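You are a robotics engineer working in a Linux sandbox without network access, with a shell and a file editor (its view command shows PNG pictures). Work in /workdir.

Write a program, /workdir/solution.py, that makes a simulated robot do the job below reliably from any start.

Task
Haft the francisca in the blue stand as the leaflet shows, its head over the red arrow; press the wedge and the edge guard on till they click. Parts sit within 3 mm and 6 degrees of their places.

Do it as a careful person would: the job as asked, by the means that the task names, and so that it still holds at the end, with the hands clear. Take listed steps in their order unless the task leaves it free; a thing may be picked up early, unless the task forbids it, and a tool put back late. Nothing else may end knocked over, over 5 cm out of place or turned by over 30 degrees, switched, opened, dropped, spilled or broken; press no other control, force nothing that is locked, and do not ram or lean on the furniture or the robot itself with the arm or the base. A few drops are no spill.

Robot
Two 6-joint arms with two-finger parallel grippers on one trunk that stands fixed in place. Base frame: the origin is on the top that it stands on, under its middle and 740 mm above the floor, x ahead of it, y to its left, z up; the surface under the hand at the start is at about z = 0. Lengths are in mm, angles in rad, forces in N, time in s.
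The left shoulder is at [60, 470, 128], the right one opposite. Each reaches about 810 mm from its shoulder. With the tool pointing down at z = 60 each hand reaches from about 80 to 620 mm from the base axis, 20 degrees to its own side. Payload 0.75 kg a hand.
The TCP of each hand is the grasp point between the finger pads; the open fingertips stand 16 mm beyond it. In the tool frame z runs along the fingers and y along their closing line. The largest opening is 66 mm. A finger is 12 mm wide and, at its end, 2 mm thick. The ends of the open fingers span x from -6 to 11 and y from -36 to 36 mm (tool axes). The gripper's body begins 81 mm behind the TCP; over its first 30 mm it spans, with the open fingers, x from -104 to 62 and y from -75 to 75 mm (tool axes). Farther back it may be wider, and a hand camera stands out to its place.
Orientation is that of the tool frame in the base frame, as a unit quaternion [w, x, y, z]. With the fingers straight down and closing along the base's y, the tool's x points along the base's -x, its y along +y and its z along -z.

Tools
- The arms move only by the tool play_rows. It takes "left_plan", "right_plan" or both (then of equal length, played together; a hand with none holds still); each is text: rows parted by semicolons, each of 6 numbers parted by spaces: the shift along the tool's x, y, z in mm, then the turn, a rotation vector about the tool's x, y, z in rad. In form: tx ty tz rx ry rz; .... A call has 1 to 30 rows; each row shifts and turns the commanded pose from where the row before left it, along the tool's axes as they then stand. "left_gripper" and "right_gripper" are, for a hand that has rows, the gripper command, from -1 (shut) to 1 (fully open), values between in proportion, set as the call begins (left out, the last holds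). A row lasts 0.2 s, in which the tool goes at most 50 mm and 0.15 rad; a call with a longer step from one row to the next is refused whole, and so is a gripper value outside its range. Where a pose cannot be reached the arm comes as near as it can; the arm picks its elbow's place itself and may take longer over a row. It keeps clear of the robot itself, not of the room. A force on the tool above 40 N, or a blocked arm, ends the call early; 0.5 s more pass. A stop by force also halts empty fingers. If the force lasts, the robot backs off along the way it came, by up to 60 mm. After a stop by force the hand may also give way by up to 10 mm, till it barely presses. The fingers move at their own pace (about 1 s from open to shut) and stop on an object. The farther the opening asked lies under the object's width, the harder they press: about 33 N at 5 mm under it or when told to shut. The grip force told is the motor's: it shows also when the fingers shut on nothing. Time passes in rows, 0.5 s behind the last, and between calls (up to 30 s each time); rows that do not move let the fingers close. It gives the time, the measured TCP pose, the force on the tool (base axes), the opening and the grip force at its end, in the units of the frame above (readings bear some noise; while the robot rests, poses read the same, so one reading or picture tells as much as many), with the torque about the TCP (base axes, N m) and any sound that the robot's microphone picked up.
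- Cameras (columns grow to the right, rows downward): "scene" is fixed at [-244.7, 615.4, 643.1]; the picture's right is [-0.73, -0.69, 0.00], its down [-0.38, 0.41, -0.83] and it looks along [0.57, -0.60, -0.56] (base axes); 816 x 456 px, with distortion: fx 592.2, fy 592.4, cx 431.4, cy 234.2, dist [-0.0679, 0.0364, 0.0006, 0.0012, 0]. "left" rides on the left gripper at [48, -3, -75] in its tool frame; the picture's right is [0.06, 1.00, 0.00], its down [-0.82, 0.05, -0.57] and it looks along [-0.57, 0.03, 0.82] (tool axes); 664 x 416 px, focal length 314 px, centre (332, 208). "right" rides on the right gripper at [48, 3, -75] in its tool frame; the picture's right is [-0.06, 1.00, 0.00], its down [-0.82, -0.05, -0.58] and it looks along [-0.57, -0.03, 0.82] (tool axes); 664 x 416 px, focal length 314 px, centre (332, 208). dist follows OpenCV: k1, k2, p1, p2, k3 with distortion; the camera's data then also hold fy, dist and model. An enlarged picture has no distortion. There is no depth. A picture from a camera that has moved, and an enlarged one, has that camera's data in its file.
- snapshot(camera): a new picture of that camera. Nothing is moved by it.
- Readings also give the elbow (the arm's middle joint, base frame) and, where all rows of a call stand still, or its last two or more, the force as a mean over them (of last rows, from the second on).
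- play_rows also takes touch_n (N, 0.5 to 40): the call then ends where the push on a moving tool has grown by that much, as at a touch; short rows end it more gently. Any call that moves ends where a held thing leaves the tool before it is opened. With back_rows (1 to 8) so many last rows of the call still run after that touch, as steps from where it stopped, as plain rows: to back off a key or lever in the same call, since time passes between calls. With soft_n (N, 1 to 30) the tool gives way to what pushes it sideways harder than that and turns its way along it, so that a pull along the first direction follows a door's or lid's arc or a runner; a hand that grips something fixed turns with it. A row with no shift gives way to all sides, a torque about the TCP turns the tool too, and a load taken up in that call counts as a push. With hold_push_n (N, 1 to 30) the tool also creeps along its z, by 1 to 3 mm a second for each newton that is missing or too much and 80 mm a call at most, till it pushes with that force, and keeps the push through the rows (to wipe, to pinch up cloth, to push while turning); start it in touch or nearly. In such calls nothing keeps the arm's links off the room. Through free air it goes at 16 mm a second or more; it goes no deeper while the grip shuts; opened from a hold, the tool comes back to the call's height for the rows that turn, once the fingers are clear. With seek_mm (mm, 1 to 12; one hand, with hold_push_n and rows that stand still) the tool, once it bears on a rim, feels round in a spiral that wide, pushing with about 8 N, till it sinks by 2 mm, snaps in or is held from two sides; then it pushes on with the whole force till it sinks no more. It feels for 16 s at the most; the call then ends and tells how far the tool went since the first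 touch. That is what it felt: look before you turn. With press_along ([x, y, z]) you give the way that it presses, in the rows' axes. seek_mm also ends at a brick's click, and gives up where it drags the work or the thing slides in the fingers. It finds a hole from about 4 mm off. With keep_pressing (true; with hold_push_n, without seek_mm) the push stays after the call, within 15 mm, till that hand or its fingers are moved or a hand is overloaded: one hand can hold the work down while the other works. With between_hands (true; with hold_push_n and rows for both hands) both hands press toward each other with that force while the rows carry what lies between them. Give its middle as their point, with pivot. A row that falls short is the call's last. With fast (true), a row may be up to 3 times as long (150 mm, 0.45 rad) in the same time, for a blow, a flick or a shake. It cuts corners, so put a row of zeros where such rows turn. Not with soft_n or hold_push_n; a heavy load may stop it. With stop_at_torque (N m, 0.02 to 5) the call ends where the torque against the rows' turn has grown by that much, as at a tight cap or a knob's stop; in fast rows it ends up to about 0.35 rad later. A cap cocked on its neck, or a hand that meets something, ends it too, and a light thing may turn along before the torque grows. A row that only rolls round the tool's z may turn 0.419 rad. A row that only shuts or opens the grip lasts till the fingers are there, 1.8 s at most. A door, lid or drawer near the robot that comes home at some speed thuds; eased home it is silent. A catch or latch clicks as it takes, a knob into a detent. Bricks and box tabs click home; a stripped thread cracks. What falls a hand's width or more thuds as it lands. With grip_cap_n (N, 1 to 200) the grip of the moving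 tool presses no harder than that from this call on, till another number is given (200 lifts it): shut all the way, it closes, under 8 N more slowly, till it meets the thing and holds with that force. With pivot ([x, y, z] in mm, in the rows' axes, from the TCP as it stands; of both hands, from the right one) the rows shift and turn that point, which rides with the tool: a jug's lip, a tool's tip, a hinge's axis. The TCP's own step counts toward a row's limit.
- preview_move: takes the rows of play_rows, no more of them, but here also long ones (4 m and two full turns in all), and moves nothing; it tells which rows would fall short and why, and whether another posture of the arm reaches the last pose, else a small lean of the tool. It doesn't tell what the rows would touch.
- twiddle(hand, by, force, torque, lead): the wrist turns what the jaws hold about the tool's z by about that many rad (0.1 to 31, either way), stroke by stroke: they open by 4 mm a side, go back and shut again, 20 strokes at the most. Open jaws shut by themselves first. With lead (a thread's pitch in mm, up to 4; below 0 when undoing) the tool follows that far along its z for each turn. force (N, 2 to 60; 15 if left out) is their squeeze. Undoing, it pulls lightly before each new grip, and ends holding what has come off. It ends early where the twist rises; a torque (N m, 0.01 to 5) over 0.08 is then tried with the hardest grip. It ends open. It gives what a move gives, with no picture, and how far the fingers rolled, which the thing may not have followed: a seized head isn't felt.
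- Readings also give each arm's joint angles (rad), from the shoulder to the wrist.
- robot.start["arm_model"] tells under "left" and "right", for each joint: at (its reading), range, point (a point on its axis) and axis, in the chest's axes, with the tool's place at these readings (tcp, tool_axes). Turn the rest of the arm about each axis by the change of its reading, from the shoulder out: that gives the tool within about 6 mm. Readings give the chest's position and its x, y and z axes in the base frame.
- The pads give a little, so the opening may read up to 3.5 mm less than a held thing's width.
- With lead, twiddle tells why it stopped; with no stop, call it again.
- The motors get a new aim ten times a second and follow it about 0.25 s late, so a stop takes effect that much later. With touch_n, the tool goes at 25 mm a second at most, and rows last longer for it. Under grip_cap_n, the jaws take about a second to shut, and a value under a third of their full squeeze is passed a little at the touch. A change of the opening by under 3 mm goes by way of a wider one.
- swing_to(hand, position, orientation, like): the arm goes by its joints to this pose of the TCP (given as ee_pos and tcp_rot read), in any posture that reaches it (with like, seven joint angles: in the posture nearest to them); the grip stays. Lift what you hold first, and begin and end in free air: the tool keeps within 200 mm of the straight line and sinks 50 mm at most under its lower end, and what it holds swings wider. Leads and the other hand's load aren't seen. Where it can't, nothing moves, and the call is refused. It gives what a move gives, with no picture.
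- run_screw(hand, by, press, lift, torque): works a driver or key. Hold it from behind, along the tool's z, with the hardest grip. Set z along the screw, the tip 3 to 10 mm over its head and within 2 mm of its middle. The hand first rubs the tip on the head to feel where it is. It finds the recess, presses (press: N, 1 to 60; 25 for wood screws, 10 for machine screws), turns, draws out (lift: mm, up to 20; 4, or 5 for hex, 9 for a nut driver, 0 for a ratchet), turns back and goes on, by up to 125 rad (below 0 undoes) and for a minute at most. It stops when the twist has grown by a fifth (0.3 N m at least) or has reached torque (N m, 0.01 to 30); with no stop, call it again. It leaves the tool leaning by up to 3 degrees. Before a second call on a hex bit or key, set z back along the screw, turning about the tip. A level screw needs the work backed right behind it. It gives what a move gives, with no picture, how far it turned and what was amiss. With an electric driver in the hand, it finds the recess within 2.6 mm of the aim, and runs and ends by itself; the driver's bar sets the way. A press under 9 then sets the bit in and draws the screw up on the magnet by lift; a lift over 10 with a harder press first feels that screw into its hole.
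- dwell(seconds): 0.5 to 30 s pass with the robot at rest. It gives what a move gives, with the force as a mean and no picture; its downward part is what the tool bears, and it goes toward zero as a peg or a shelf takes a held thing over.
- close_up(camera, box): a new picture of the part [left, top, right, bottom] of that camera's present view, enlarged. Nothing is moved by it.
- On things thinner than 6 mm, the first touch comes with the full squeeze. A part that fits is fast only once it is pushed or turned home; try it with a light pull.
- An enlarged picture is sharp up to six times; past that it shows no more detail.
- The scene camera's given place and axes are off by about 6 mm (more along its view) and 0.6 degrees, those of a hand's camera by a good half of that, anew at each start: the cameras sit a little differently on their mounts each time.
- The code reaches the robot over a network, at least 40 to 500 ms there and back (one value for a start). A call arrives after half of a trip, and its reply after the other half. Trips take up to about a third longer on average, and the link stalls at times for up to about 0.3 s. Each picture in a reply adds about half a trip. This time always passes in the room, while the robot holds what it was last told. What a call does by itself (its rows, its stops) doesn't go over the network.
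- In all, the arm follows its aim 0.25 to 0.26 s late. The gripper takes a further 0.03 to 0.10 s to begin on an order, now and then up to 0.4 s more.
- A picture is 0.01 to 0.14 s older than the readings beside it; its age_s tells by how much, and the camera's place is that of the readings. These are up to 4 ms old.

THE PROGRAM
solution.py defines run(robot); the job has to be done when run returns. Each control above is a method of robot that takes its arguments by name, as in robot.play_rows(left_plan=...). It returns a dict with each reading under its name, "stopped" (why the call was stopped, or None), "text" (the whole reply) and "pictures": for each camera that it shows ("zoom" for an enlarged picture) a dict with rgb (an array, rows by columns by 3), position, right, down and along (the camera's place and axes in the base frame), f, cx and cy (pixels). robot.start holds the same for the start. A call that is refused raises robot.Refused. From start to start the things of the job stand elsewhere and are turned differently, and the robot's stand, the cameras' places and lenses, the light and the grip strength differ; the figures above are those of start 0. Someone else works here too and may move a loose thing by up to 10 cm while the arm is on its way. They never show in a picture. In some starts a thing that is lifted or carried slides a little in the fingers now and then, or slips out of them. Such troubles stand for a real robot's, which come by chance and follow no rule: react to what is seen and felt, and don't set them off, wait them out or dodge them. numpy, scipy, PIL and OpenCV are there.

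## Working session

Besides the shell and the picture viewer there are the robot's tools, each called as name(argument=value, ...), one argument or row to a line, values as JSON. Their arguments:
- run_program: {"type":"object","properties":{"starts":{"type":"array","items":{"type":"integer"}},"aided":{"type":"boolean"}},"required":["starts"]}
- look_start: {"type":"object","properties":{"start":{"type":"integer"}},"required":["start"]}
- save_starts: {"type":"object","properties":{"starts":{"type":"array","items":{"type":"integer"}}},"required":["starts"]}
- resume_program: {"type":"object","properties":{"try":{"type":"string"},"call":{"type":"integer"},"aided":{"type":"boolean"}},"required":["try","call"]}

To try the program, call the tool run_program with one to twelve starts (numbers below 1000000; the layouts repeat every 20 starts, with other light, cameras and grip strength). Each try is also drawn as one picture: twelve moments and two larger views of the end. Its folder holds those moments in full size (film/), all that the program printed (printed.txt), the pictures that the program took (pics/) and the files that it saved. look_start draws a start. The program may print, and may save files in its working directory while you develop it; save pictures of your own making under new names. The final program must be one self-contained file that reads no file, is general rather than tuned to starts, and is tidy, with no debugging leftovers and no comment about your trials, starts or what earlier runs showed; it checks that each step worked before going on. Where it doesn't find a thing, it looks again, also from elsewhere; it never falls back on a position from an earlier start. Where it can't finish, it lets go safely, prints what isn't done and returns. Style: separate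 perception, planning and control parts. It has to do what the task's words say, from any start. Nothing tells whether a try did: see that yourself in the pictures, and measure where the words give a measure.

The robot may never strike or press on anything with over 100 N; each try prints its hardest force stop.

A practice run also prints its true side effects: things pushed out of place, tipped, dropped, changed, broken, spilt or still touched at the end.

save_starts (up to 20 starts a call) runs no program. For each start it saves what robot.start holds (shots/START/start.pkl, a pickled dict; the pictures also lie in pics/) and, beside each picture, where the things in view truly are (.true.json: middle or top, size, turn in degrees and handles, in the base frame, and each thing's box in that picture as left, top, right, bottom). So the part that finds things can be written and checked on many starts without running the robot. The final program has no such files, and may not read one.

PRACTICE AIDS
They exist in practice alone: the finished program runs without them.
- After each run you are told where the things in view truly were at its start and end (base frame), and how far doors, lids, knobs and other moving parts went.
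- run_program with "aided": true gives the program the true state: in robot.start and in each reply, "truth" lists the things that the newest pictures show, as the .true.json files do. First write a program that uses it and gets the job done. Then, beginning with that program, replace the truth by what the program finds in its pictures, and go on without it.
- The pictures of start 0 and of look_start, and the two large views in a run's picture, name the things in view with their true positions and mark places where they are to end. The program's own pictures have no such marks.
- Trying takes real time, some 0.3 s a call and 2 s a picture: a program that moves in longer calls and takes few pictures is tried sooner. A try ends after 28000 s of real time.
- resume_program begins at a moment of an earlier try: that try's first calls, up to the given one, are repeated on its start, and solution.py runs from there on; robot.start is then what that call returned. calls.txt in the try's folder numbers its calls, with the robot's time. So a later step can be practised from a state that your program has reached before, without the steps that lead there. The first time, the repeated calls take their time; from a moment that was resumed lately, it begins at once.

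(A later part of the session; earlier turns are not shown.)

```bash
cd /workdir/dev; cat src/h_grasp.py
```

```text
LEAST_ROOM, RIM, SOCKET_PLAY = 2.0, 4.5, 2.2 * DEG


def pinches(kind):
    """Where the pads may hold a part: point, closing direction, width, how deep in the jaws, cost."""
    if kind == "head":
        # The tapered blade hangs from the pads' edge nearest the eye, which should be over its centre of mass.
        return ([((x, 0, z), Y, 19.9 - 0.124 * x, deep, ((x - 51) / 6) ** 2 + (z - 28) / 12 + (6 - deep) / 10)
                 for x in (45, 52, 57) for z in (28, 33) for deep in (0, 3, 6)]
                + [(NECK[:3, 3], NECK[:3, 2], 26, deep, 0.5 - deep / 3) for deep in (-4, -2, 0)])
    if kind == "wedge":
        return ([((x, 0, 38), Y, 6.3, -3, 2.0 + abs(x) / 4) for x in (-4, 0, 4)]
                + [((0, y, 36), X, 20, deep, 1.0 - deep / 8) for y in (-4, 0, 4) for deep in (-5, 0)])
    if kind == "guard":
        return ([((x, 0, z), Y, 14.8, 0, abs(x) / 15 + z / 10) for x in (-20, 0, 20) for z in (0, 5)]
                + [((x, y, 0), Z, 27.6, 0, 2.0 + abs(x) / 15) for x in (-20, 0, 20) for y in (-4, 4)])
    a, b = MESHES[kind].high[:2] if kind != "haft" else (15, 10.9)
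    spots = {"haft": [(z, deep, abs(z - 150) / 40 + cost) for z in (90, 120, 150, 180, 228)
                      for deep, cost in ((8, 0), (2, 0.6), (-3, 3))],
             "ring": [(s * z, deep, cost) for z, deep, cost in ((4.3, 1, 0), (4.5, 0, 0.8), (5.8, 0, 2.5)) for s in (1, -1)],
             "collar": [(z, deep, abs(z) / 12 + (2 - deep) / 2) for z in (-9, -3, 3, 9) for deep in (2, -1)],
             "grip": [(z, deep, abs(z) / 30 + (5 - deep) / 5) for z in (-36, -18, 0, 18, 36) for deep in (5, 0)]}[kind]
    rolling = {"haft": 8.0, "ring": 0.0}.get(kind, 3.0)
    return [((0, 0, z), rot_z(turn)[:, 0], 2 * np.hypot(a * np.cos(turn), b * np.sin(turn)), deep,
             cost + rolling * np.sin(2 * turn) ** 6 + 0.8 * np.sin(2 * turn) ** 2 + 0.2 * np.cos(turn) ** 2)
            for turn in np.arange(12) * 15 * DEG for z, deep, cost in spots]


def corner_pinches(kind):
    """Pinches that get a tube out of a corner: by its rim, with one finger inside, or by its two ends."""
    a, b, h = MESHES[kind].high - [1.5, 1.5, 0]
    rims = [((a * x, b * y, z), unit([b * x, a * y, 0]), RIM, 0, 6.0)
            for x, y, _ in rot_z(np.arange(12) * 30 * DEG)[:, :, 0] for z in (h - 2, 2 - h)]
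    return rims * (kind in TUBES) + [((0, 0, 0), Z, 2 * h, 1 - b, 5.0)] * (kind in ("ring", "collar"))


def approaches(kind, point, closing, width, deep):
    """The tool poses, all round the closing line and either way up, in which the hand can make a pinch."""
    quarter = np.array([0, 12, 24, 34, 45, 55, 68, 80] + [37] * (kind == "ring") + [61] * (kind == "head"))
    angles = np.unique(np.r_[quarter, 180 - quarter, 180 + quarter, 360 - quarter, 90, 270] % 360) * DEG
    x = Z if abs(closing[2]) < 0.9 else unit(X - closing[0] * closing)
    tools = np.vstack([pose(point, np.c_[x, y, cross(x, y)] @ rot_y(angles)) for y in (closing, -closing)])
    tools, outline = tools @ pose(deep * Z - PAD), PART_POINTS[kind]
    if kind == "head":
        outline = np.vstack([MESHES[kind].v, np.linspace((96, 0, 69.8), (116.5, 0, 80.2), 8)])
    if width == RIM:
        fits = tools[:, 2, 2] * np.sign(point[2]) < -0.9
    else:
        fits = hand_clearance(tools, width + 7, SOLIDS[kind]) > 1.5
    return tools[fits & (clearance(apply(inv(tools), outline), [FINGER_RAIL, *GRIPPER_SOLIDS]) > 3.5)]


@functools.cache
def grasps(kind):
    """Tool poses in a part's frame at which it can be held, with their widths and costs."""
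    found = [(tool, width, cost) for point, closing, width, deep, cost in pinches(kind) + corner_pinches(kind)
             for tool in approaches(kind, point, closing, width, deep)]
    tools, widths, costs = map(np.array, zip(*found))
    if kind == "head":
        # A level hand or camera sees little of it.
        costs = costs + 6 * np.maximum(tools[:, 2, :3] @ np.c_[Z, (-0.57, 0, 0.82)] + 0.7, 0).sum(1)
    return tools, widths, costs


def crowding(room):
    """The cost of working with this much room."""
    return np.where(room < LEAST_ROOM, np.inf, np.maximum(18 - room, 0) / 6 + np.maximum(6 - room, 0) * 1.5)


def awkwardness(q):
    """The cost of a posture that is near a joint's limit or nearly stretched."""
    room = joint_room(q)
    return np.where(room < 0, np.inf, np.maximum(0.25 - room, 0) * 4 + np.maximum(0.8 - q[..., 2], 0) * 6)


def screen(side, tools, opening, solids):
    """The cost of each tool pose taken by itself."""
    cost = awkwardness(inverse(side, tools))
    able = np.isfinite(cost)
    if able.any():
        cost[able] += crowding(hand_clearance(tools[able], opening[able], solids, True))
    return cost


def way_room(side, corners, opening, solids):
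    """The least room on the tool's straight ways from corner to corner, and their cost."""
    q = inverse(side, np.vstack([line(a, b, 12) for a, b in zip(corners, corners[1:])]))
    room = arm_clearance(side, q, opening, solids, fine=True).min() if smooth(q) else -FAR
    return room, awkwardness(q).max() + crowding(room)


class Carry:
    """A hand, its grasp of a part (as turned by one of its symmetries) and the goal: a spot, or else its seat."""

    def __init__(self, part, spot, side=None, symmetry=None, grasp=None, width=0.0):
        self.part, self.spot, self.side, self.symmetry, self.grasp, self.width = part, spot, side, symmetry, grasp, width
        self.opening, self.back, self.cost = OPEN, 0.0, np.inf
        self.lean, self.floor, self.headway = pose(), -np.inf, 30.0

    @property
    def gates(self):
        return self.part.gates if self.spot is None else []

    @property
    def hover(self):
        return self.gates[0] + self.headway if self.gates else 40.0

    @property
    def out(self):
        """The direction from which the part comes to its goal."""
        return self.goal(1)[:3, 3] - self.goal(0)[:3, 3]

    def goal(self, short):
        """The part's pose this far short of its goal. A push on the guard tips the haft back, which lifts the blade."""
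        if self.spot is not None:
            return shifted(self.spot, short * Z)
        seat = self.part.seat(short)
        tip = np.clip(-short / seat[2, 3], 0, SOCKET_PLAY) if self.part.kind == "guard" else 0.0
        return seat @ pose(-tip * self.part.home[0, 3] * X, rot_y(-tip))

    def tool(self, short):
        if self.gates and short < self.gates[-1] - 15:
            return self.goal(max(short, self.floor)) @ self.lean @ self.grasp
        return self.goal(short) @ self.grasp

    def mouth(self, t):
        """Points of the part's leading end, for a pose of it."""
        return apply(t, [(x, 0, self.part.mesh.low[2]) for x in ((-40, 40) if self.part.kind == "guard" else (0,))])

    def miss(self):
        """How far the part is short of its goal, how far its leading end is off the way there, and its turn."""
        mouth, out = self.mouth(self.part.t), self.out
        short = (mouth - self.mouth(self.goal(0))).mean(0) @ out
        goal = self.goal(short)
        return short, np.linalg.norm(cross(mouth - self.mouth(goal), out), axis=1).max(), distance(goal, self.part.t)[1]

    def threaded(self):
        """Whether the part is so far on or in the haft that it stays there, and is better taken anew than drawn back."""
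        kind, (short, off, _) = self.part.kind, self.miss()
        depth, play = (12, 5) if kind == "wedge" else (18, 10)
        return kind not in ("haft", "guard") and self.spot is None and short < self.gates[-1] - depth and off < play

    def pick_corners(self, start):
        tool = start @ self.grasp
        return [tool @ pose(-self.back * Z), tool, shifted(tool, (self.back + 20) * Z)]

    def place_corners(self, short=0.0):
        return [self.tool(self.hover), self.tool(max(min(self.gates, default=0) - 16, short)), self.tool(short),
                self.tool(short) @ pose(-self.back * Z)]

    def pick_room(self, start, solids):
        """The room and cost of the pick, which should begin well clear of the part itself."""
        corners = self.pick_corners(start)
        room, cost = way_room(self.side, corners, self.opening, solids)
        return room, cost + max(13 - hand_clearance(corners[0], self.opening, self.part.solids(start)), 0) / 2

    def place_room(self, solids, short=0.0):
        return way_room(self.side, self.place_corners(short), self.width + 10, solids)

    def choose_approach(self, start, solids):
        """Settles how wide the hand opens and from how far it comes. Returns the cost of the whole carry."""
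        found = [(np.inf, 0.0, OPEN)]
        for self.back, cost in ((50.0, 0.0), (28.0, 1.0)):
            cost += self.place_room(solids)[1] if min(found)[0] > 3 else np.inf
            for self.opening, extra in ((self.width + 22, 0.0), (self.width + 11, 0.7)) if cost < np.inf else ():
                found.append((cost + extra + self.pick_room(start, solids)[1], self.back, self.opening))
        cost, self.back, self.opening = min(found)
        return cost

    def find_room(self, solids):
        """Tells whether the hand has room at the seat. To that end a ring may lean, and a tube slide the last bit."""
        kind = self.part.kind
        for self.floor, self.headway in itertools.product((-np.inf, 5.0, 10.0)[:3 if kind in TUBES else 1], (30.0, 18.0)):
            found = []
            for angle in (0, 2, -2, 4, -4) if kind == "ring" else (0,):
                self.lean = pose(rot=exp_rot(self.grasp[:3, 1] * angle * DEG))
                room = self.place_room(solids, 8.0 * (kind == "wedge"))[0]
                found.append((min(room, 12) - abs(angle) / 2, room, self.lean))
            _, room, self.lean = max(found, key=first)
            if room >= 1:
                return True
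        return False


def distrust(part, side, start, tools):
    """The cost of coming at a part, or of holding it, much as in a carry that has failed."""
    def alike(a, b, mm):
        turn_alike = (a[..., :3, :3] * b[:3, :3]).sum((-2, -1)) > 2.85
        return turn_alike * (np.linalg.norm(a[..., :3, 3] - b[:3, 3], axis=-1) < mm)
    return sum(1.3 * alike(start @ tools, t @ grasp, 35) + 0.6 * alike(tools, grasp, 4)
               for hand, t, grasp in part.failed_picks if hand == side)


def plan_carry(part, start, spot, solids, limit=np.inf):
    """The best hand and grasp that pick a part up at start and take it to a spot or its seat, or None."""
    (tools, widths, costs), options, blank = grasps(part.kind), [], Carry(part, spot)
    for side in HANDS:
        picks = costs + awkwardness(inverse(side, start @ tools)) + distrust(part, side, start, tools)
        able = np.nonzero((picks < limit) & ((start @ tools)[:, 2, 2] < -0.1))[0]
        picks[able] += screen(side, start @ tools[able], widths[able] + 10, solids)
        able = able[picks[able] < limit]
        for symmetry in SYMMETRIES[part.kind]:
            holds = symmetry @ tools[able]
            cost = picks[able] + screen(side, blank.goal(0) @ holds, widths[able] + 10, solids)
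            cost += awkwardness(inverse(side, blank.goal(blank.hover) @ holds))
            options += [(c, side, symmetry, i) for c, i in zip(cost, able) if c < limit]
    best = None
    for rough, side, symmetry, i in sorted(options, key=first)[:60]:
        if best and rough > best.cost + 0.5:
            break
        carry = Carry(part, spot, side, symmetry, symmetry @ tools[i], widths[i])
        carry.cost = costs[i] + distrust(part, side, start, tools[i]) + carry.choose_approach(start @ symmetry, solids)
        if carry.cost < (best.cost if best else limit):
            best = carry
    return best


class Planner:
    """Chooses the next thing to carry: a part to its seat, or one that is awkward or in the way to a better spot."""

    EASY = 5.5
    STAGES = {"haft": [LYING], "ring": [UPRIGHT], "grip": [UPRIGHT, LYING], "collar": [UPRIGHT],
              "head": [LYING, LYING.T], "wedge": [LYING], "guard": [UPRIGHT, ON_END]}

    def __init__(self, world):
        self.world = world

    def later(self, part):
        return self.world.parts[self.world.parts.index(part) + 1:]

    def solids_at_turn(self, part, but=None):
        """The solids as they will stand when a part's turn has come."""
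        earlier = self.world.parts[:self.world.parts.index(part)]
        return (self.world.fixed_solids() + [s for p in earlier for s in p.solids(p.t if p.fitted else p.seat())]
                + [s for p in self.later(part) if p is not but for s in p.solids()])

    def direct(self, part, start=None, but=None, limit=np.inf):
        return plan_carry(part, part.t if start is None else start, None, self.solids_at_turn(part, but), limit)

    def blockers(self, part):
        """The later parts that lie on a part or on its way into its seat."""
        poses = [*shifted(part.t, np.outer(np.arange(8, 70, 8), Z)), *line(part.seat(part.gates[0] + 30), part.seat())]
        points = apply(np.array(poses), PART_POINTS[part.kind]).reshape(-1, 3)
        return [other for other in self.later(part) if other.kind not in PLACES and clearance(points, other.solids()) < 3]

    def spots(self, part, solids):
        """Some free spots of the table within easy reach, those near the part first."""
        world, grid = self.world, spread(40, 560, -440, 440, 25, 27, 45)
        room = distances(grid, solids, 110.0)
        reach = np.min([np.abs(np.linalg.norm(grid - SHOULDER[side], axis=1) - 400) for side in HANDS], 0)
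        way = np.linalg.norm(grid - part.t[:3, 3], axis=1)
        merit = np.minimum(room, 60 + part.mesh.radius) - np.maximum(reach - 50, 0) / 2 - way / 30
        able = (room > 30) & (world.ground(grid) == 0) & (np.linalg.norm(grid - world.stand.t[:3, 3], axis=1) > 140)
        found = []
        for spot in grid[able][np.argsort(-merit[able])]:
            if len(found) < 8 and all(np.linalg.norm(spot - other) > 80 for other in found):
                found.append(spot * [1, 1, 0])
        return found

    def set_downs(self, part, rests):
        """Poses in which a part can be set down on the table."""
        yaws = np.array([0, 90, 45, 135, 180, 270, 225, 315])[:8 if part.kind in PLACES else 4] * DEG
        solids = [solid for solid in self.world.solids([part]) if solid is not TABLE]
        for spot, rest, yaw in itertools.product(self.spots(part, solids), rests, yaws):
            rot = rot_z(yaw) @ rest
            t = grounded(pose(spot - rot @ part.mesh.middle, rot), part.mesh)
            points = apply(t, PART_POINTS[part.kind])
            if clearance(points, solids) > 10 and points[:, 0].min() > -20:
                yield t

    def staging(self, part, rests, limit):
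        """The carry to a spot from which the part is easiest to fit, if both moves cost less than limit."""
        best, solids = None, self.world.solids([part])
        for count, spot in enumerate(self.set_downs(part, rests[part.kind])):
            carry = plan_carry(part, part.t, spot, solids, limit)
            onward = carry and self.direct(part, spot, limit=limit)
            if onward:
                best, limit = carry, max(carry.cost, onward.cost)
            if best and limit < self.EASY - 2.5 + count / 8:
                break
        return best

    def find_spot(self, carry):
        """Gives a carry a spot that suits the grasp as it is: in a steady pose, or else as the part is held."""
        part, solids = carry.part, self.world.solids([carry.part])
        steady = sorted((rest @ symmetry[:3, :3] for rest in RESTS[part.kind] for symmetry in SYMMETRIES[part.kind]),
                        key=lambda rest: -rest[2] @ part.t[2, :3])
        for rests, drop in ((steady, 0), (steady, 6), ([part.t[:3, :3]], 0), (steady, 14), ([part.t[:3, :3]], 14)):
            for spot in self.set_downs(part, rests):
                carry.spot = shifted(spot, drop * Z)
                if carry.place_room(solids)[0] > 5:
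                    return True
        return False

    def choose_ring(self, part):
        """Gives the first of the rings' seats to the ring that is easier to fit there."""
        for other in self.later(part):
            if other.kind == part.kind:
                costs = [self.direct(part, t, other) for t in (part.t, other.t)]
                if costs[1] and (not costs[0] or costs[1].cost < costs[0].cost - 0.5):
                    part.trade_places(other)

    def next_carry(self, part):
        """The carry that brings a part nearer to its seat, or None."""
        direct, blockers = self.direct(part), self.blockers(part)
        cost = direct.cost if direct else np.inf
        if cost < self.EASY and not blockers:
            return direct
        near = [other for other in self.later(part) if other.kind not in PLACES and other not in blockers
                and min(clearance(t[None, :3, 3], other.solids(), 200.0) for t in (part.t, part.seat())) < 160]
        blockers += [other for other in near if self.direct(part, but=other, limit=cost - 1.5)]
        moves = [(other, self.STAGES, np.inf) for other in blockers] + [(part, self.STAGES, cost - 1)]
        moves += [(other, RESTS, np.inf) for other in blockers + [part] + near if direct is None]
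        for other, rests, limit in moves:
            carry = other.moves < (2 if direct or other in near else 4) and self.staging(other, rests, limit)
            if carry:
                return carry
        return direct


def camera_tools(arm, target, ranges, pitches, headings):
    """Tool poses from which a hand's camera has the target a little above the finger tips' line."""
    rots = tool_rot(*np.array(list(itertools.product(headings, pitches))).T)
    sight = arm.mount.t[:3, :3] @ unit([0, -0.2, 1])
    return np.vstack([pose(target - rots @ (arm.mount.t[:3, 3] + r * sight), rots) for r in ranges])


def viewpoints(arm, sights, solids, across=None, along=None, rise=0.0, ranges=(190, 240, 300)):
    """Tool poses for looking at some points, best first: clear, across or along a line, and from high enough."""
    target, side = np.mean(sights, 0), arm.side
    tools = camera_tools(arm, target, ranges, np.arange(35, 101, 13) * DEG, np.arange(-180, 180, 15) * DEG)
    q = inverse(side, tools)
    tools, q = tools[joint_room(q) > 0.05], q[joint_room(q) > 0.05]
    if not len(q):
        return []
    room = arm_clearance(side, q, OPEN, solids)
    tools, q, room = tools[room > 18], q[room > 18], room[room > 18]
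    if not len(q):
        return []
    eyes = (tools @ arm.mount.t)[:, :3, 3]
    rays = np.array(sights)[None] - eyes[:, None]
    between = eyes[:, None, None] + rays[:, :, None] * np.linspace(0.2, 0.85, 14)[:, None]
    spans = np.linalg.norm(target - eyes, axis=1)
    cost = 4 * (clearance(between, [solid for solid in solids if solid is not UNSEEN_THINGS]) < 3).mean(1)
    cost += (FAR - room) / 12 + spans / 300 + awkwardness(q) + 0.1 * np.abs(q - arm.posture).sum(1)
    cost += 6 * np.maximum(rise - (eyes - target)[:, 2] / spans, 0) * (rise > 0)
    for direction, weight in ((across, 3), (along, -4)):
        if direction is not None:
            cost += weight * ((target - eyes) @ unit(direction) / spans) ** 2
    return list(tools[np.argsort(cost)])
```

```bash
cd /workdir/dev; grep -n "RESTS\|^def \|^class \|    def " src/f_find.py; sed -n '/^def slips/,/^def [a-z_]*(/p' src/f_find.py; grep -n "RESTS = " -A12 src/*.py; grep -n "UPRIGHT\b" src/*.py | head
```

```text
7:def frame(x0, x1, y0, y1, z, nx, ny):
22:def best_place(views, marks, xs, ys, yaws):
36:def set_on_table(node, t, mm, deg):
41:def without(view, body):
47:def aim_by_foot(camera, views):
61:def find_stand(world, views):
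72:def find_leaflet(world, views):
83:RESTS = {"haft": [LYING], "ring": [UPRIGHT, LYING], "grip": [UPRIGHT, LYING], "collar": [UPRIGHT, LYING],
87:def shift_grid(reach, spacing, heights):
92:def lay(mesh, patches, rot, middle, shifts):
102:def best_lies(kind, patches, point):
108:    for rest in RESTS[kind]:
125:class Tracer:
128:    def __init__(self, view, world):
139:    def scores(self, mesh, t, moves):
147:    def proposals(self, kind, tiles, reach):
152:        for turn, rest in itertools.product(rot_z(np.arange(0, np.pi, min(8 / mesh.radius, 0.2))), RESTS[kind]):
165:def place_in_depth(tracers, mesh, t):
181:def rested(world, t):
190:def rest_haft(world, haft, views, score):
199:def end_for_end(mesh, t):
203:class Change:
206:    def __init__(self, world, part, view, earlier):
218:    def agreement(self, mesh, t):
224:def on_table(points):
228:class Finder:
231:    def __init__(self, world, scene, earlier):
239:    def missing(self):
242:    def unexplained(self, view, paint):
246:    def find_blobs(self, view):
261:    def votes(self, paint, points):
273:    def sightings(self):
288:    def sharpest(self, point, views):
290:        def room(view):
301:    def identify(self, paint, point, views):
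313:    def note(self, part, guesses, views):
326:    def news(self, kind):
330:    def wishes(self, view):
337:    def find_traces(self, view, kind):
347:    def witnesses(self, mesh, t):
351:    def guesses(self, part):
361:    def judge(self, part, t):
372:    def trace(self, part):
384:    def solve(self):
399:def parting(point, a, b):
407:def spine_evidence(guard, views):
419:def turn_spine(guard, views):
425:def lookalikes(part):
432:def nudges(part):
439:def slips(part, tool):
448:def misfits(part):
455:def best_guess(views, part, guesses, others, cameras=(), favour=0.03):
473:def grounded(t, mesh):
478:def lay_flat(world, part):
def slips(part, tool):
    """The poses into which a part may have slid or turned between the pads."""
    pad, gripped = apply(tool, PAD), tool @ part.node.prior
    lengthwise = (18, -18, 28, -28) if part.kind == "haft" and part.failed_picks else ()
    return ([shifted(turned(gripped, tool[:3, 1] * angle * DEG, pad), tool[:3, :3] @ [x, 0, z])
             for angle in (0, 12, -12, 25, -25, 40, -40) for x in (0, 8, -8) for z in (0, 8, -8)]
            + [gripped @ pose(slide * Z) for slide in lengthwise])


def misfits(part):
src/f_find.py:83:RESTS = {"haft": [LYING], "ring": [UPRIGHT, LYING], "grip": [UPRIGHT, LYING], "collar": [UPRIGHT, LYING],
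src/f_find.py-84-         "head": [LYING, LYING.T, UPRIGHT, LYING @ LYING], "wedge": [LYING, ON_END], "guard": [UPRIGHT, LYING, ON_END]}
src/f_find.py-85-
src/f_find.py-86-
src/f_find.py-87-def shift_grid(reach, spacing, heights):
src/f_find.py-88-    steps = np.arange(-reach, reach + 0.1, spacing)
src/f_find.py-89-    return np.array(list(itertools.product(steps, steps, heights)), float)
src/f_find.py-90-
src/f_find.py-91-
src/f_find.py-92-def lay(mesh, patches, rot, middle, shifts):
src/f_find.py-93-    """The best of the shifted places for a mesh that is turned so and rests near the table, with its score."""
src/f_find.py-94-    t = pose(middle - rot @ mesh.middle, rot)
src/f_find.py-95-    lowest = apply(t, mesh.v)[:, 2].min()
src/f_find.py:82:UPRIGHT, LYING, ON_END = np.eye(3), rot_x(np.pi / 2), rot_y(np.pi / 2)
src/f_find.py:83:RESTS = {"haft": [LYING], "ring": [UPRIGHT, LYING], "grip": [UPRIGHT, LYING], "collar": [UPRIGHT, LYING],
src/f_find.py:84:         "head": [LYING, LYING.T, UPRIGHT, LYING @ LYING], "wedge": [LYING, ON_END], "guard": [UPRIGHT, LYING, ON_END]}
src/h_grasp.py:224:    STAGES = {"haft": [LYING], "ring": [UPRIGHT], "grip": [UPRIGHT, LYING], "collar": [UPRIGHT],
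src/h_grasp.py:225:              "head": [LYING, LYING.T], "wedge": [LYING], "guard": [UPRIGHT, ON_END]}
```

```bash
cd /workdir; awk '/CARRY guard/{f=1} f' runs/062_start339/dev.txt | cut -c1-190 | head -90
```

```text
CARRY guard right cost 4.4 spot [ 400.  -440.    49.2] w 28 open 39 back 50 grasp [-6.5  9.9  0. ] call 63 t None
  travel right [ 261. -320.   62.] err 1.3 call 65
   fit 6 guard [0.77] E[ 6.2  1.4 -0.6] y1 t90/90 L 1.03 arm 1.6/0.2
   fit 7 guard [0.77] E[ 4.9  4.9 -0.6] y1 t90/90 L 1.08 arm 0.7/0.2
  take [-0.  -0.2  0.6  0.2 -0.2 -0.2] width 26.8
   hold 8 1.21 [ 1.8  0.6 -0.1  0.  -0.1  0.9] 26.8 E[3.7 7.  1.4] y1 t90/90
  travel right [ 394. -432.   96.] err 2.3 call 75
   hold 9 1.22 [ 0.1 -0.2  0.  -0.   0.1 -0.3] 26.8 E[ 6.9  9.1 -2.8] y-2 t90/90
  press 3 short -2.7 off 2.2 turn 1.2 [-7.9 -1.8 14.3] []
   fit 10 guard [0.92] E[ 5.5  9.9 -1. ] y-2 t90/90 L 1.24 arm 1.5/0.3
STATE 3 call 84
  travel right [ 424. -404.  349.] err 1.9 call 85
CARRY haft left cost 0.8 spot None w 30 open 52 back 50 grasp [ -0.   -6.  153.5] call 87 t None
  travel left [231.  62.  80.] err 1.1 call 89
   fit 11 haft [0.79] E[-3.2  6.6  0.9] y1 t90/90 L 1.11 arm 1.9/0.2
   fit 12 haft [0.8] E[-3.2  7.4  1.1] y1 t90/90 L 1.12 arm 0.3/0.1
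  take [ 0.6  0.1  0.7 -0.1  0.1  0. ] width 28.0
   hold 13 0.86 [ 0.9 -3.   3.9 -1.6 -0.3  0. ] 27.8 E[-2.5  3.3 -0.5] y2 t89/90
  travel left [354.  87. 196.] err 1.6 call 100
  travel right [364.  -2.  71.] err 1.3 call 101
  locate right True [ 0.6  1.2 -0.2  0.3 -0.  -0.1]
   hold  0.54 [-0.4 -0.8 -2.6  0.6  0.1 -0.7] 27.8 E[-2.1  7.3  0.3] y11 t1/2
   fit 14 haft [0.74 0.45 0.54] E[-1.3  7.3 -0.2] y10 t1/2 L 0.66 arm 1.2/1.4 0.0/0.0
   blind None [(9, 0), (53, 465), (64, 314)]
  measure gate 60.0 short 71.7 off 4.8 turn 1.1 lean 0
   hold  0.59 [ 0.2 -0.5  0.1 -0.1 -0.1  0.8] 27.8 E[-1.   7.  -0.9] y11 t0/1
   fit 15 haft [0.68 0.52 0.54] E[-1.1  7.  -0.8] y11 t0/1 L 0.66 arm 0.1/0.1 0.0/0.0
   blind None [(6, 0), (60, 458), (59, 340)]
  measure gate 60.0 short 73.2 off 0.5 turn 0.6 lean 0
  aligned 8 short 73.2 off 0.5 turn 0.6
  LOOSE short 55.7 off 3.2 turn 1.2 -> True short 53.6 off 4.4 turn 1.1
  advance 48.0 True short 53.6 off 4.4 turn 1.1 [  4.6 -10.   -3.1]
  LOOSE short 47.2 off 15.3 turn 4.1 -> False short 44.2 off 3.8 turn 1.3
  advance 7 False short 44.2 off 3.8 turn 1.3 [ 3.8 -5.2 -0.8]
   hold  0.68 [ -0.1  -5.7  12.    0.3   0.1 -17.8] 26.2 E[-4.7  7.2  0.2] y1 t0/1
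   fit 16 haft [0.67 0.7  0.52] E[-0.9  7.2 -0. ] y1 t2/1 L 0.72 arm 1.7/0.2 0.0/0.0
   blind None [(5, 0), (64, 497), (69, 410)]
  measure gate 60.0 short 86.0 off 3.9 turn 15.9 lean 0
   hold  0.65 [-0.   0.3 -0.6  0.8  0.3 -0.7] 26.1 E[-3.5  6.8  0.2] y1 t1/1
   fit 17 haft [0.61 0.54 0.59] E[-1.5  7.3  0.2] y-1 t0/1 L 0.66 arm 1.1/0.5 0.0/0.0
   blind None [(15, 0), (63, 459), (92, 442)]
  measure gate 60.0 short 72.2 off 1.8 turn 1.8 lean 0
  aligned 9 short 69.0 off 1.1 turn 0.4
  advance 48.0 True short 48.7 off 0.5 turn 0.6 [-3.2  9.   3.1]
  LOOSE short 31.3 off 9.9 turn 3.4 -> True short 22.5 off 2.1 turn 0.6
  advance 7 True short 10.9 off 1.6 turn 0.7 [-1.3  9.1  7.8]
  press 3 short 1.5 off 2.4 turn 1.1 [-3.8 13.  12.7] []
   fit 18 haft [0.78 0.61 0.67 0.64] E[-1.9  6.8 -0.1] y0 t1/0 L 0.86 arm 0.3/1.2 0.0/0.0
  inspect True short -0.1 off 1.0 turn 4.1 twists [-4.]
  travel left [307.  89. 110.] err 1.0 call 161
  take [-14.    2.3  -3.1  20.2   0.4   0.1] width 27.7
  advance 5 True short 4.1 off 0.2 turn 0.2 [ 2.4 -6.  -7.7]
  press 3 short 0.1 off 2.9 turn 0.9 [-1.1  6.8 11.1] []
   fit 19 haft [0.83 0.62 0.66 0.64] E[-2.   7.  -0.2] y-0 t1/0 L 0.89 arm 1.6/1.5 0.0/0.0
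  inspect True short -0.2 off 1.0 turn 1.6 twists [-1.4]
STATE 4 call 176
CARRY ring left cost 4.2 spot None w 37 open 59 back 50 grasp [ 0.  -3.5 11.3] call 176 t None
  travel right [ 425. -405.  350.] err 0.9 call 177
  travel left [132. 288.  77.] err 1.8 call 179
   fit 20 ring [0.76] E[-9.1  0.2  0.5] y2 t1/0 L 1.08 arm 2.0/0.2
  travel left [174. 298.  49.] err 2.0 call 182
   fit 21 ring [0.6] E[-9.5 -0.4  0.6] y2 t1/0 L 0.89 arm 0.3/0.3
   fit 22 ring [0.67] E[-8.8  0.2  0.7] y2 t1/0 L 0.95 arm 0.4/0.4
  take [-0.9 -0.1  0.9  0.1 -0.1 -0.1] width 36.7
   hold 23 0.91 [-0.4  0.7  0.9 -0.6  0.2 -0. ] 36.7 E[-6.3  0.4  0.4] y1 t2/0
  travel left [366.  88. 315.] err 3.4 call 193
  travel right [ 365. -102.  331.] err 1.4 call 194
  locate right True [-0.4 -0.5  0.4 -0.1 -0.   0.1]
   hold  0.8 [  0.1  -0.6   0.3   1.9  -0.9 -10.2] 36.7 E[ 0.2  7.7 -0.8] y-9 t2/2
   fit 24 ring [0.64 0.7  0.68] E[0.  8.2 0.7] y-2 t1/2 haft [0.6  0.58 0.27] E[-1.9  7.6  1.2] y1 t1/0 L 0.92 arm 2.2/0.2 1.8/0.2
   blind None [(132, 111), (62, 121), (87, 5)]
  measure gate 244.0 short 256.6 off 5.2 turn 4.3 lean 2
   hold  0.88 [-0.2 -0.9  0.2 -0.2 -0.2 -4.1] 36.7 E[0.2 8.3 0.9] y-7 t1/0
   fit 25 ring [0.64 0.62 0.73] E[0.9 7.7 1.1] y-3 t1/0 haft [0.56 0.58 0.39] E[-1.7  7.1  1.4] y0 t1/0 L 0.90 arm 0.6/0.2 0.5/0.1
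   blind None [(132, 107), (50, 118), (117, 10)]
  measure gate 244.0 short 255.7 off 1.6 turn 0.6 lean 2
  aligned 9 short 252.8 off 0.8 turn 0.4
  advance 232.0 True short 232.6 off 0.3 turn 0.4 [  5.1 -11.2   2.5]
  advance 189.5 True short 189.0 off 1.1 turn 0.1 [  3.8 -11.3   1.1]
   hold  0.96 [-0.2  1.6 -0.4 -0.2  0.1  0.6] 36.7 E[-0.6  7.2  2. ] y-2 t1/0
   fit 26 ring [0.63 0.74 0.74] E[-0.6  7.3  1.5] y-1 t1/0 haft [0.66 0.62 0.56] E[-1.3  7.4  0.9] y0 t1/0 L 0.96 arm 0.5/0.1 0.4/0.2
   blind None [(93, 181), (62, 151), (75, 62)]
  measure gate 167.5 short 180.6 off 1.8 turn 1.9 lean 2
  aligned 5 short 175.8 off 0.7 turn 0.2
  advance 155.5 True short 154.4 off 0.4 turn 0.3 [ 1.1 -0.9  3. ]
  advance 7 True short 5.5 off 0.9 turn 2.0 [ 0.2 -1.7  3.5]
  press 2 short 0.1 off 1.9 turn 2.3 [-4.3  2.3 11.6] []
   fit 27 ring [0.59 0.   0.74] E[-3.8  6.7  0. ] y0 t1/0 haft [0.85 0.79 0.61] E[-2.4  7.2  2.3] y0 t1/0 L 0.91 arm 0.3/0.1 0.8/0.1
  inspect True short -2.3 off 0.6 turn 1.4 twists [-1.   1.3]
  travel left [319.  87.  72.] err 1.8 call 226
```

```bash
cd /workdir; awk '/CARRY head/{f=1} f' runs/062_start341/dev.txt | cut -c1-190 | head -70; cat dev/full.py | head -120
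```

```text
CARRY head right cost 1.5 spot None w 13 open 35 back 50 grasp [59.5  0.  37.5] call 368 t None
  travel left [423. 407. 348.] err 2.5 call 369
  travel right [ 403. -308.  114.] err 3.7 call 372
   fit 56 head [0.72] E[0.5 2.2 0.2] y-1 t2/91 L 0.92 arm 3.3/0.5
   fit 57 head [0.82] E[0.8 2.6 0. ] y-1 t0/91 L 1.03 arm 0.6/0.1
  take [0.1 0.3 0.8 0.1 0.1 0.2] width 14.1
   hold 58 0.88 [ 2.   0.2  0.6  0.7 -0.4 -1.9] 14.1 E[1.  2.4 0.5] y-82 t1/90
  travel right [361. -21. 337.] err 6.3 call 383
  travel left [267.  28. 300.] err 1.5 call 384
  locate left False [ 0. -0.  0.  0. -0.  0.]
   hold  0.65 [ 0.1  0.1 -1.2  0.3 -0.7  0.2] 14.1 E[0.3 2.  0.1] y-0 t0/91
   fit 59 head [0.64 0.5  0.51] E[ 2.7  2.2 -0.3] y-0 t0/91 haft [0.47 0.59 0.6 ] E[ 0.3  2.5 -0.3] y1 t0/0 L 0.65 arm 2.3/0.4 2.6/0.5
   blind None [(250, 62), (158, 154), (283, 217)]
  measure gate 50.7 short 66.5 off 5.4 turn 0.3 lean 0
   hold  0.71 [ 0.  -0.  -0.1 -0.4 -0.3 -0.2] 14.0 E[ 1.7  2.9 -0.1] y-11 t1/91
   fit 60 head [0.7  0.51 0.52] E[ 2.3  2.7 -0. ] y-11 t1/91 haft [0.57 0.61 0.58] E[ 0.3  2.5 -0. ] y1 t0/0 L 0.68 arm 0.9/0.3 0.7/0.1
   blind None [(261, 40), (165, 158), (281, 208)]
  measure gate 50.7 short 65.7 off 1.4 turn 0.6 lean 0
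  aligned 10 short 50.8 off 0.4 turn 0.7
  LOOSE short 46.7 off 1.2 turn 1.1 -> True short 42.9 off 1.8 turn 0.6
  advance 38.7 True short 42.9 off 1.8 turn 0.6 [ -8.3 -10.3 -12. ]
   hold  0.74 [-7.5 -1.1  9.8 -2.1 12.5  0. ] 14.1 E[0.4 2.8 0.1] y-2 t13/104
   fit 61 head [0.68 0.48 0.54] E[-0.8  1.9  0. ] y-1 t13/104 haft [0.   0.58 0.59] E[-0.7  2.3  0.3] y1 t0/0 L 0.70 arm 0.6/0.1 1.3/0.3
   blind None [(166, 14), (171, 135), (360, 179)]
  !! TROUBLE the head does not lie in the fingers as it should call 401
  travel left [425. 405. 350.] err 0.5 call 404
  travel right [105. 134.  79.] err 3.9 call 405
   hold 62 0.87 [ 2.5 -0.3 -4.2 -0.3 -3.1  0.2] 13.2 E[1.8 0.1 3.8] y-1 t4/81
  press 1 short 3.0 off 1.6 turn 0.8 [ -2.9 -10.5   1.4] []
   fit 63 head [0.55] E[ 1.7 -2.1 -0.4] y1 t0/90 L 0.71 arm 1.6/0.6
STATE 11 call 412
CARRY head left cost 2.0 spot None w 13 open 35 back 50 grasp [48.1  0.  26.9] call 412 t None
  travel right [ 426. -405.  348.] err 2.8 call 413
  travel left [ 75. 165.  63.] err 2.0 call 417
   fit 64 head [0.65] E[-0.6 -0.8 -1.1] y0 t0/90 L 0.89 arm 1.3/0.1
   fit 65 head [0.69] E[-0.9 -1.   0.5] y0 t1/90 L 0.89 arm 0.3/0.2
  take [ 0.7 -0.  -0.4 -0.1 -0.1 -0.3] width 12.4
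   hold 66 0.56 [ 1.2 -1.5  4.8 -2.1  6.1 -0.9] 12.5 E[ 13.1 -15.2  20.3] y-1 t6/13
  travel left [368. -12. 327.] err 2.3 call 430
  travel right [216.  -3. 307.] err 2.7 call 431
  locate right False [ 0.  0. -0. -0. -0. -0.]
   hold  0.39 [ -4.2  -0.3 -15.8   1.8 -16.5   2.1] 11.9 E[-2.   3.  21.7] y1 t18/2
   fit 67 head [0.44 0.12 0.13] E[-1.5  4.4 20.6] y-1 t19/2 haft [0.03 0.62 0.89] E[-1.7  2.3 -1. ] y0 t0/0 L 0.27 arm 3.4/0.8 1.2/0.3
   blind [-0.97 -0.23 -0.01] [(102, 1), (36, 146), (56, 16)]
  travel right [259.  34. 295.] err 3.2 call 437
  locate right False [0. 0. 0. 0. 0. 0.]
   fit 68 head [0.45 0.08 0.13 0.06] E[-4.1  3.2 21.3] y-1 t18/2 haft [0.05 0.64 0.4  0.54] E[-1.2  2.7 -1.4] y0 t0/0 L 0.16 arm 2.4/0.4 0.7/0.2
  !! TROUBLE the head does not lie in the fingers as it should call 439
  travel right [ 424. -405.  349.] err 1.1 call 441
  travel left [115. 136.  90.] err 22.6 call 444
  !! TROUBLE the head cannot be made out in the fingers call 445
  travel left [110. 136.  90.] err 20.0 call 447
  !! TROUBLE the head cannot be made out in the fingers call 448
  press 3 short 45.2 off 2.4 turn 1.7 [-7.2  1.1 33.3] []
STATE 12 call 454
  travel left [424. 407. 351.] err 1.9 call 456
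  travel left [528. 155. 164.] err 2.7 call 459
  locate left True [-0.4  0.  -0.1  0.  -0.  -0. ]
  travel left [509. 150. 157.] err 2.7 call 461
  locate left True [-0.1  0.  -0.5 -0.1 -0.   0. ]
  travel left [180. 282. 299.] err 2.5 call 463
  locate left True [-0.4 -0.2 -0.1 -0.  -0.  -0. ]
  travel left [424. 407. 348.] err 2.5 call 465
  travel right [ 35. -72. 299.] err 5.4 call 466
  locate right True [ 0.8  1.6 -0.  -0.1  0.2  0.1]
  identify 4 [343. -66.   6.] 2 False
  travel right [ 432. -159.  178.] err 3.4 call 469
  locate right True [-1.4  1.3  0.4  0.1  0.3  0. ]
  identify 4 [343. -66.   6.] 3 False
  travel right [ 425. -406.  348.] err 1.5 call 473
"""dev runner: the real job with logging"""
from dv import *
import lib,traceback
LOG=None; N=[0]; T0=time.time(); LIMIT=1300
def log(*a): print(*a,file=LOG,flush=True)
def wrap(cls,name,before=None,after=None):
    f=getattr(cls,name)
    def g(self,*a,**k):
        ctx=before(self,*a,**k) if before else None
        r=f(self,*a,**k)
        if after: after(self,r,ctx,*a,**k)
        return r
    setattr(cls,name,g)
def pic(name,views,bodies,w):
    ims=[overlay(v,bodies,w.known_parts()+w.fixtures,count=200) for v in views]; N[0]+=1
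    ims=[cv2.resize(i,(664,416),interpolation=cv2.INTER_AREA) for i in ims]
    if len(ims)>2: ims=[np.vstack([a,b]) for a,b in zip(ims[:2],ims[2:]+[0*ims[0]])]
    cv2.imwrite('o%03d_%s.jpg'%(N[0],name),np.hstack(ims)[:,:,::-1]); return N[0]
def ms(c): a,b,t=c.miss(); return 'short %.1f off %.1f turn %.1f'%(a,b,t/DEG)
TR={}
def tr(r,p):
    """estimate less truth"""
    c=apply(p.t,p.mesh.middle); T=[t for t in r.last.get('truth',[]) if p.kind==t['name'].split()[-1]]
    if not T: return ''
    t=min(T,key=lambda t:np.linalg.norm(c-t['centre'])); y=np.arctan2(p.t[1,0],p.t[0,0])/DEG; tilt=angle_between(p.t[:3,2],Z*np.sign(p.t[2,2]))/DEG
    return 'E%s y%.0f t%.0f/%s'%((c-t['centre']).round(1),(y-t['yaw']+90)%180-90,tilt,t['tilt'])
FORCE={}
def instrument(r):
    wrap(ArmState,'update',lambda a,d:FORCE.__setitem__(a.side,np.array(d[a.side+'_force'])))
    def m_after(e,f,ctx,views,bodies,nodes):
        if not nodes: return
        k=pic(bodies[0].kind,views,bodies+e.world.fixtures,e.world)
        log('   fit',k,*['%s %s %s'%(b.kind,np.array([f.support(b,v) for v in views]),tr(r,b)) for b,t in zip(bodies,ctx[0]) if not b.fitted or b is bodies[0].base],'L %.2f'%likeness(f,bodies[0],e.world.bodies()),'arm',*['%.1f/%.1f'%(distance(t,a.t)[0],distance(t,a.t)[1]/DEG) for a,t in zip(e.world.arms.values(),ctx[1]) if a.node in f.free])
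    wrap(Eyes,'measure',lambda e,v,b,n:([x.t for x in b],[a.t for a in e.world.arms.values()]),m_after)
    bl0=lib.blind_line
    def bl(fit,views,part,bases,point,way):
        x=bl0(fit,views,part,bases,point,way); log('   blind',x,[(round(fit.found(v,[part],point,120)),round(fit.found(v,bases,point,70))) for v in views]); return x
    lib.blind_line=bl
    wrap(Eyes,'locate_hand',lambda e,s,v:e.world.arms[s].t,lambda e,x,c,s,v:log('  locate',s,x,G(c,e.world.arms[s].t)))
    wrap(Finder,'identify',None,lambda f,x,c,paint,pt,v:log('  identify',paint,pt.round(),len(v),x))
    wrap(Survey,'search',None,lambda s,x,c:log(' found',*['\n    %s %s %s'%(p.kind,P(p.t),tr(r,p)) for p in s.world.parts if not p.fitted and p.kind not in PLACES],'stand',P(s.world.stand.t),'call',r.n))
    wrap(Arm,'travel',lambda a,*g:r.n,lambda a,x,c,*g:log('  travel',a.side,P(a.state.t).round(),'err %.1f'%min(distance(t,a.state.t)[0] for t in g),'call',r.n))
    def h_before(h):
        c=h.carry; log('CARRY',h.part.kind,h.side,'cost %.1f'%c.cost,'spot',None if c.spot is None else P(c.spot),'w %.0f open %.0f back %.0f'%(c.width,c.opening,c.back),'grasp',P(c.grasp),'call',r.n,'t',r.last.get('clock'))
    wrap(Handler,'run',h_before)
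    wrap(Handler,'take',lambda h:h.part.t@h.carry.grasp,lambda h,x,c:log('  take',G(c,h.arm.state.t),'width',h.arm.state.width))
    def ch(h,x,c,v): log('   hold',pic('hold',v,[h.part],h.world) if len(v)==1 else '',round(likeness(Fit(v,[h.part],[],(1.2,),h.world.bodies()),h.part,h.world.bodies()),2),G(c,h.part.t),h.arm.state.width,tr(r,h.part))
    wrap(Handler,'check_hold',lambda h,v:h.part.t,ch)
    wrap(Handler,'measure',None,lambda h,x,c,g:log('  measure gate',g,ms(h.carry),'lean %.0f'%(distance(pose(),h.carry.lean)[1]/DEG)))
    wrap(Handler,'advance',None,lambda h,x,c,e,s:log('  advance',e,x,ms(h.carry),FORCE.get(h.side)))
    wrap(Handler,'work_loose',lambda h,s:ms(h.carry),lambda h,x,c,s:log('  LOOSE',c,'->',x,ms(h.carry)))
    wrap(Handler,'press',lambda h,*a:r.n,lambda h,x,c,*a:log('  press',r.n-c,ms(h.carry),FORCE.get(h.side),h.world.sounds))
    wrap(Handler,'inspect',None,lambda h,x,c:log('  inspect',x,ms(h.carry),'twists',np.array([p.twist()/DEG for p in h.world.fitted_parts()+[h.part]]).round(1)))
    wrap(Handler,'align',lambda h,g:r.n,lambda h,x,c,g:log('  aligned',r.n-c,ms(h.carry)))
    def adv(j):
        j.k=getattr(j,'k',0)+1
        if time.time()-T0>LIMIT: raise KeyboardInterrupt
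        pickle.dump((j.k,r.n,j.world,j.eyes.samples,j.prepared,{h:(a.joints,a.aim,a.aim_known) for h,a in j.arms.items()},r.start['pictures'] if 0 else {c:{**p,'rgb':np.zeros_like(p['rgb'])} for c,p in r.start['pictures'].items()}),open('state%02d.pkl'%j.k,'wb')); log('STATE',j.k,'call',r.n)
    wrap(Job,'advance',adv)
    def att(j,action):
        def f():
            try: action()
            except Trouble: raise
            except Exception: log(traceback.format_exc()); print('EXC'); raise
        return att0(j,f)
    att0=Job.attempt; Job.attempt=att
    tinit=Trouble.__init__
    def ti(self,*a): log('  !! TROUBLE',*a,'call',r.n); Exception.__init__(self,*a)
    Trouble.__init__=ti
def forced_drops(r):
    lay=layout_of(r.start['truth']) if r.start.get('truth') else -1; plan=json.load(open('/workdir/dev/drop.json')) if os.path.exists('/workdir/dev/drop.json') else {}
    todo=list(plan.get(str(lay),[])); log('cwd',os.getcwd(),'layout',lay,'drops',todo); travel=Arm.travel
    def tv(a,*goals):
        held=a.state.held
        hit=[d for d in todo if held and d[0]==held.kind]
        if not hit: return travel(a,*goals)
        todo.remove(hit[0]); q=a.route(goals[0]); n=int(len(q)*hit[0][1])
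        if n>1: a.follow(forward(a.side,q[1:n+1]),22.)
        log('  FORCED DROP',held.kind,P(held.t)); a.grip(a.state.width+14); a.robot.dwell(seconds=0.5); a.grip(0)
        raise Trouble('the %s was let fall'%held.kind)
    Arm.travel=tv
def forced_misses(r):
    lay=layout_of(r.start['truth']) if r.start.get('truth') else -1; plan=json.load(open('/workdir/dev/miss.json')) if os.path.exists('/workdir/dev/miss.json') else {}
    todo=list(plan.get(str(lay),[])); align=Handler.align
    def al(h,gate):
        align(h,gate); p=h.part
        hit=[d for d in todo if d[0]==p.kind]
        if not hit: return
        todo.remove(hit[0]); t=shifted(p.t,-np.array(hit[0][1],float)); p.node.t=inv(h.arm.state.t)@t; h.carry.grasp=inv(p.node.t)
        log('  FORCED MISS',hit[0]); h.arm.go(h.carry.tool(gate+7),5.0)
    Handler.align=al
def main(robot):
    global LOG,T0
    T0=time.time()
    os.system('cp -r /workdir/dev/src src'); LOG=open('dev.txt','w'); r=Rec(robot); instrument(r); forced_drops(r); forced_misses(r); t0=time.time(); c0=time.process_time()
    resume=open('/workdir/dev/resume.txt').read().strip() if os.path.exists('/workdir/dev/resume.txt') else ''
    try:
        if resume:
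            k,n,w,samples,prep,arms,lens=pickle.load(open(resume,'rb')); r.n=n; r.start=dict(r.start,pictures=lens)
            w.keep_outs=WIDE_KEEP_OUTS; w.walls=[x.moved(w.stand.t) for x in WALLS]; j=Job.__new__(Job); j.k=k-1; j.world=w; j.eyes=Eyes(r,w); j.eyes.samples=samples; j.arms={h:Arm(r,w,h) for h in HANDS}; j.prepared=prep
            for h,a in j.arms.items(): a.joints,a.aim,a.aim_known=arms[h]
            j.survey=Survey(w,j.eyes,j.arms); j.survey.calibrated=True; j.troubles=collections.Counter(); j.planner=Planner(w)
            lib.Job=lambda robot:j
        lib.run(r)
    except BaseException: traceback.print_exc(file=sys.stdout)
    print('calls',r.n,'real',round(time.time()-t0),'cpu',round(time.process_time()-c0))
```

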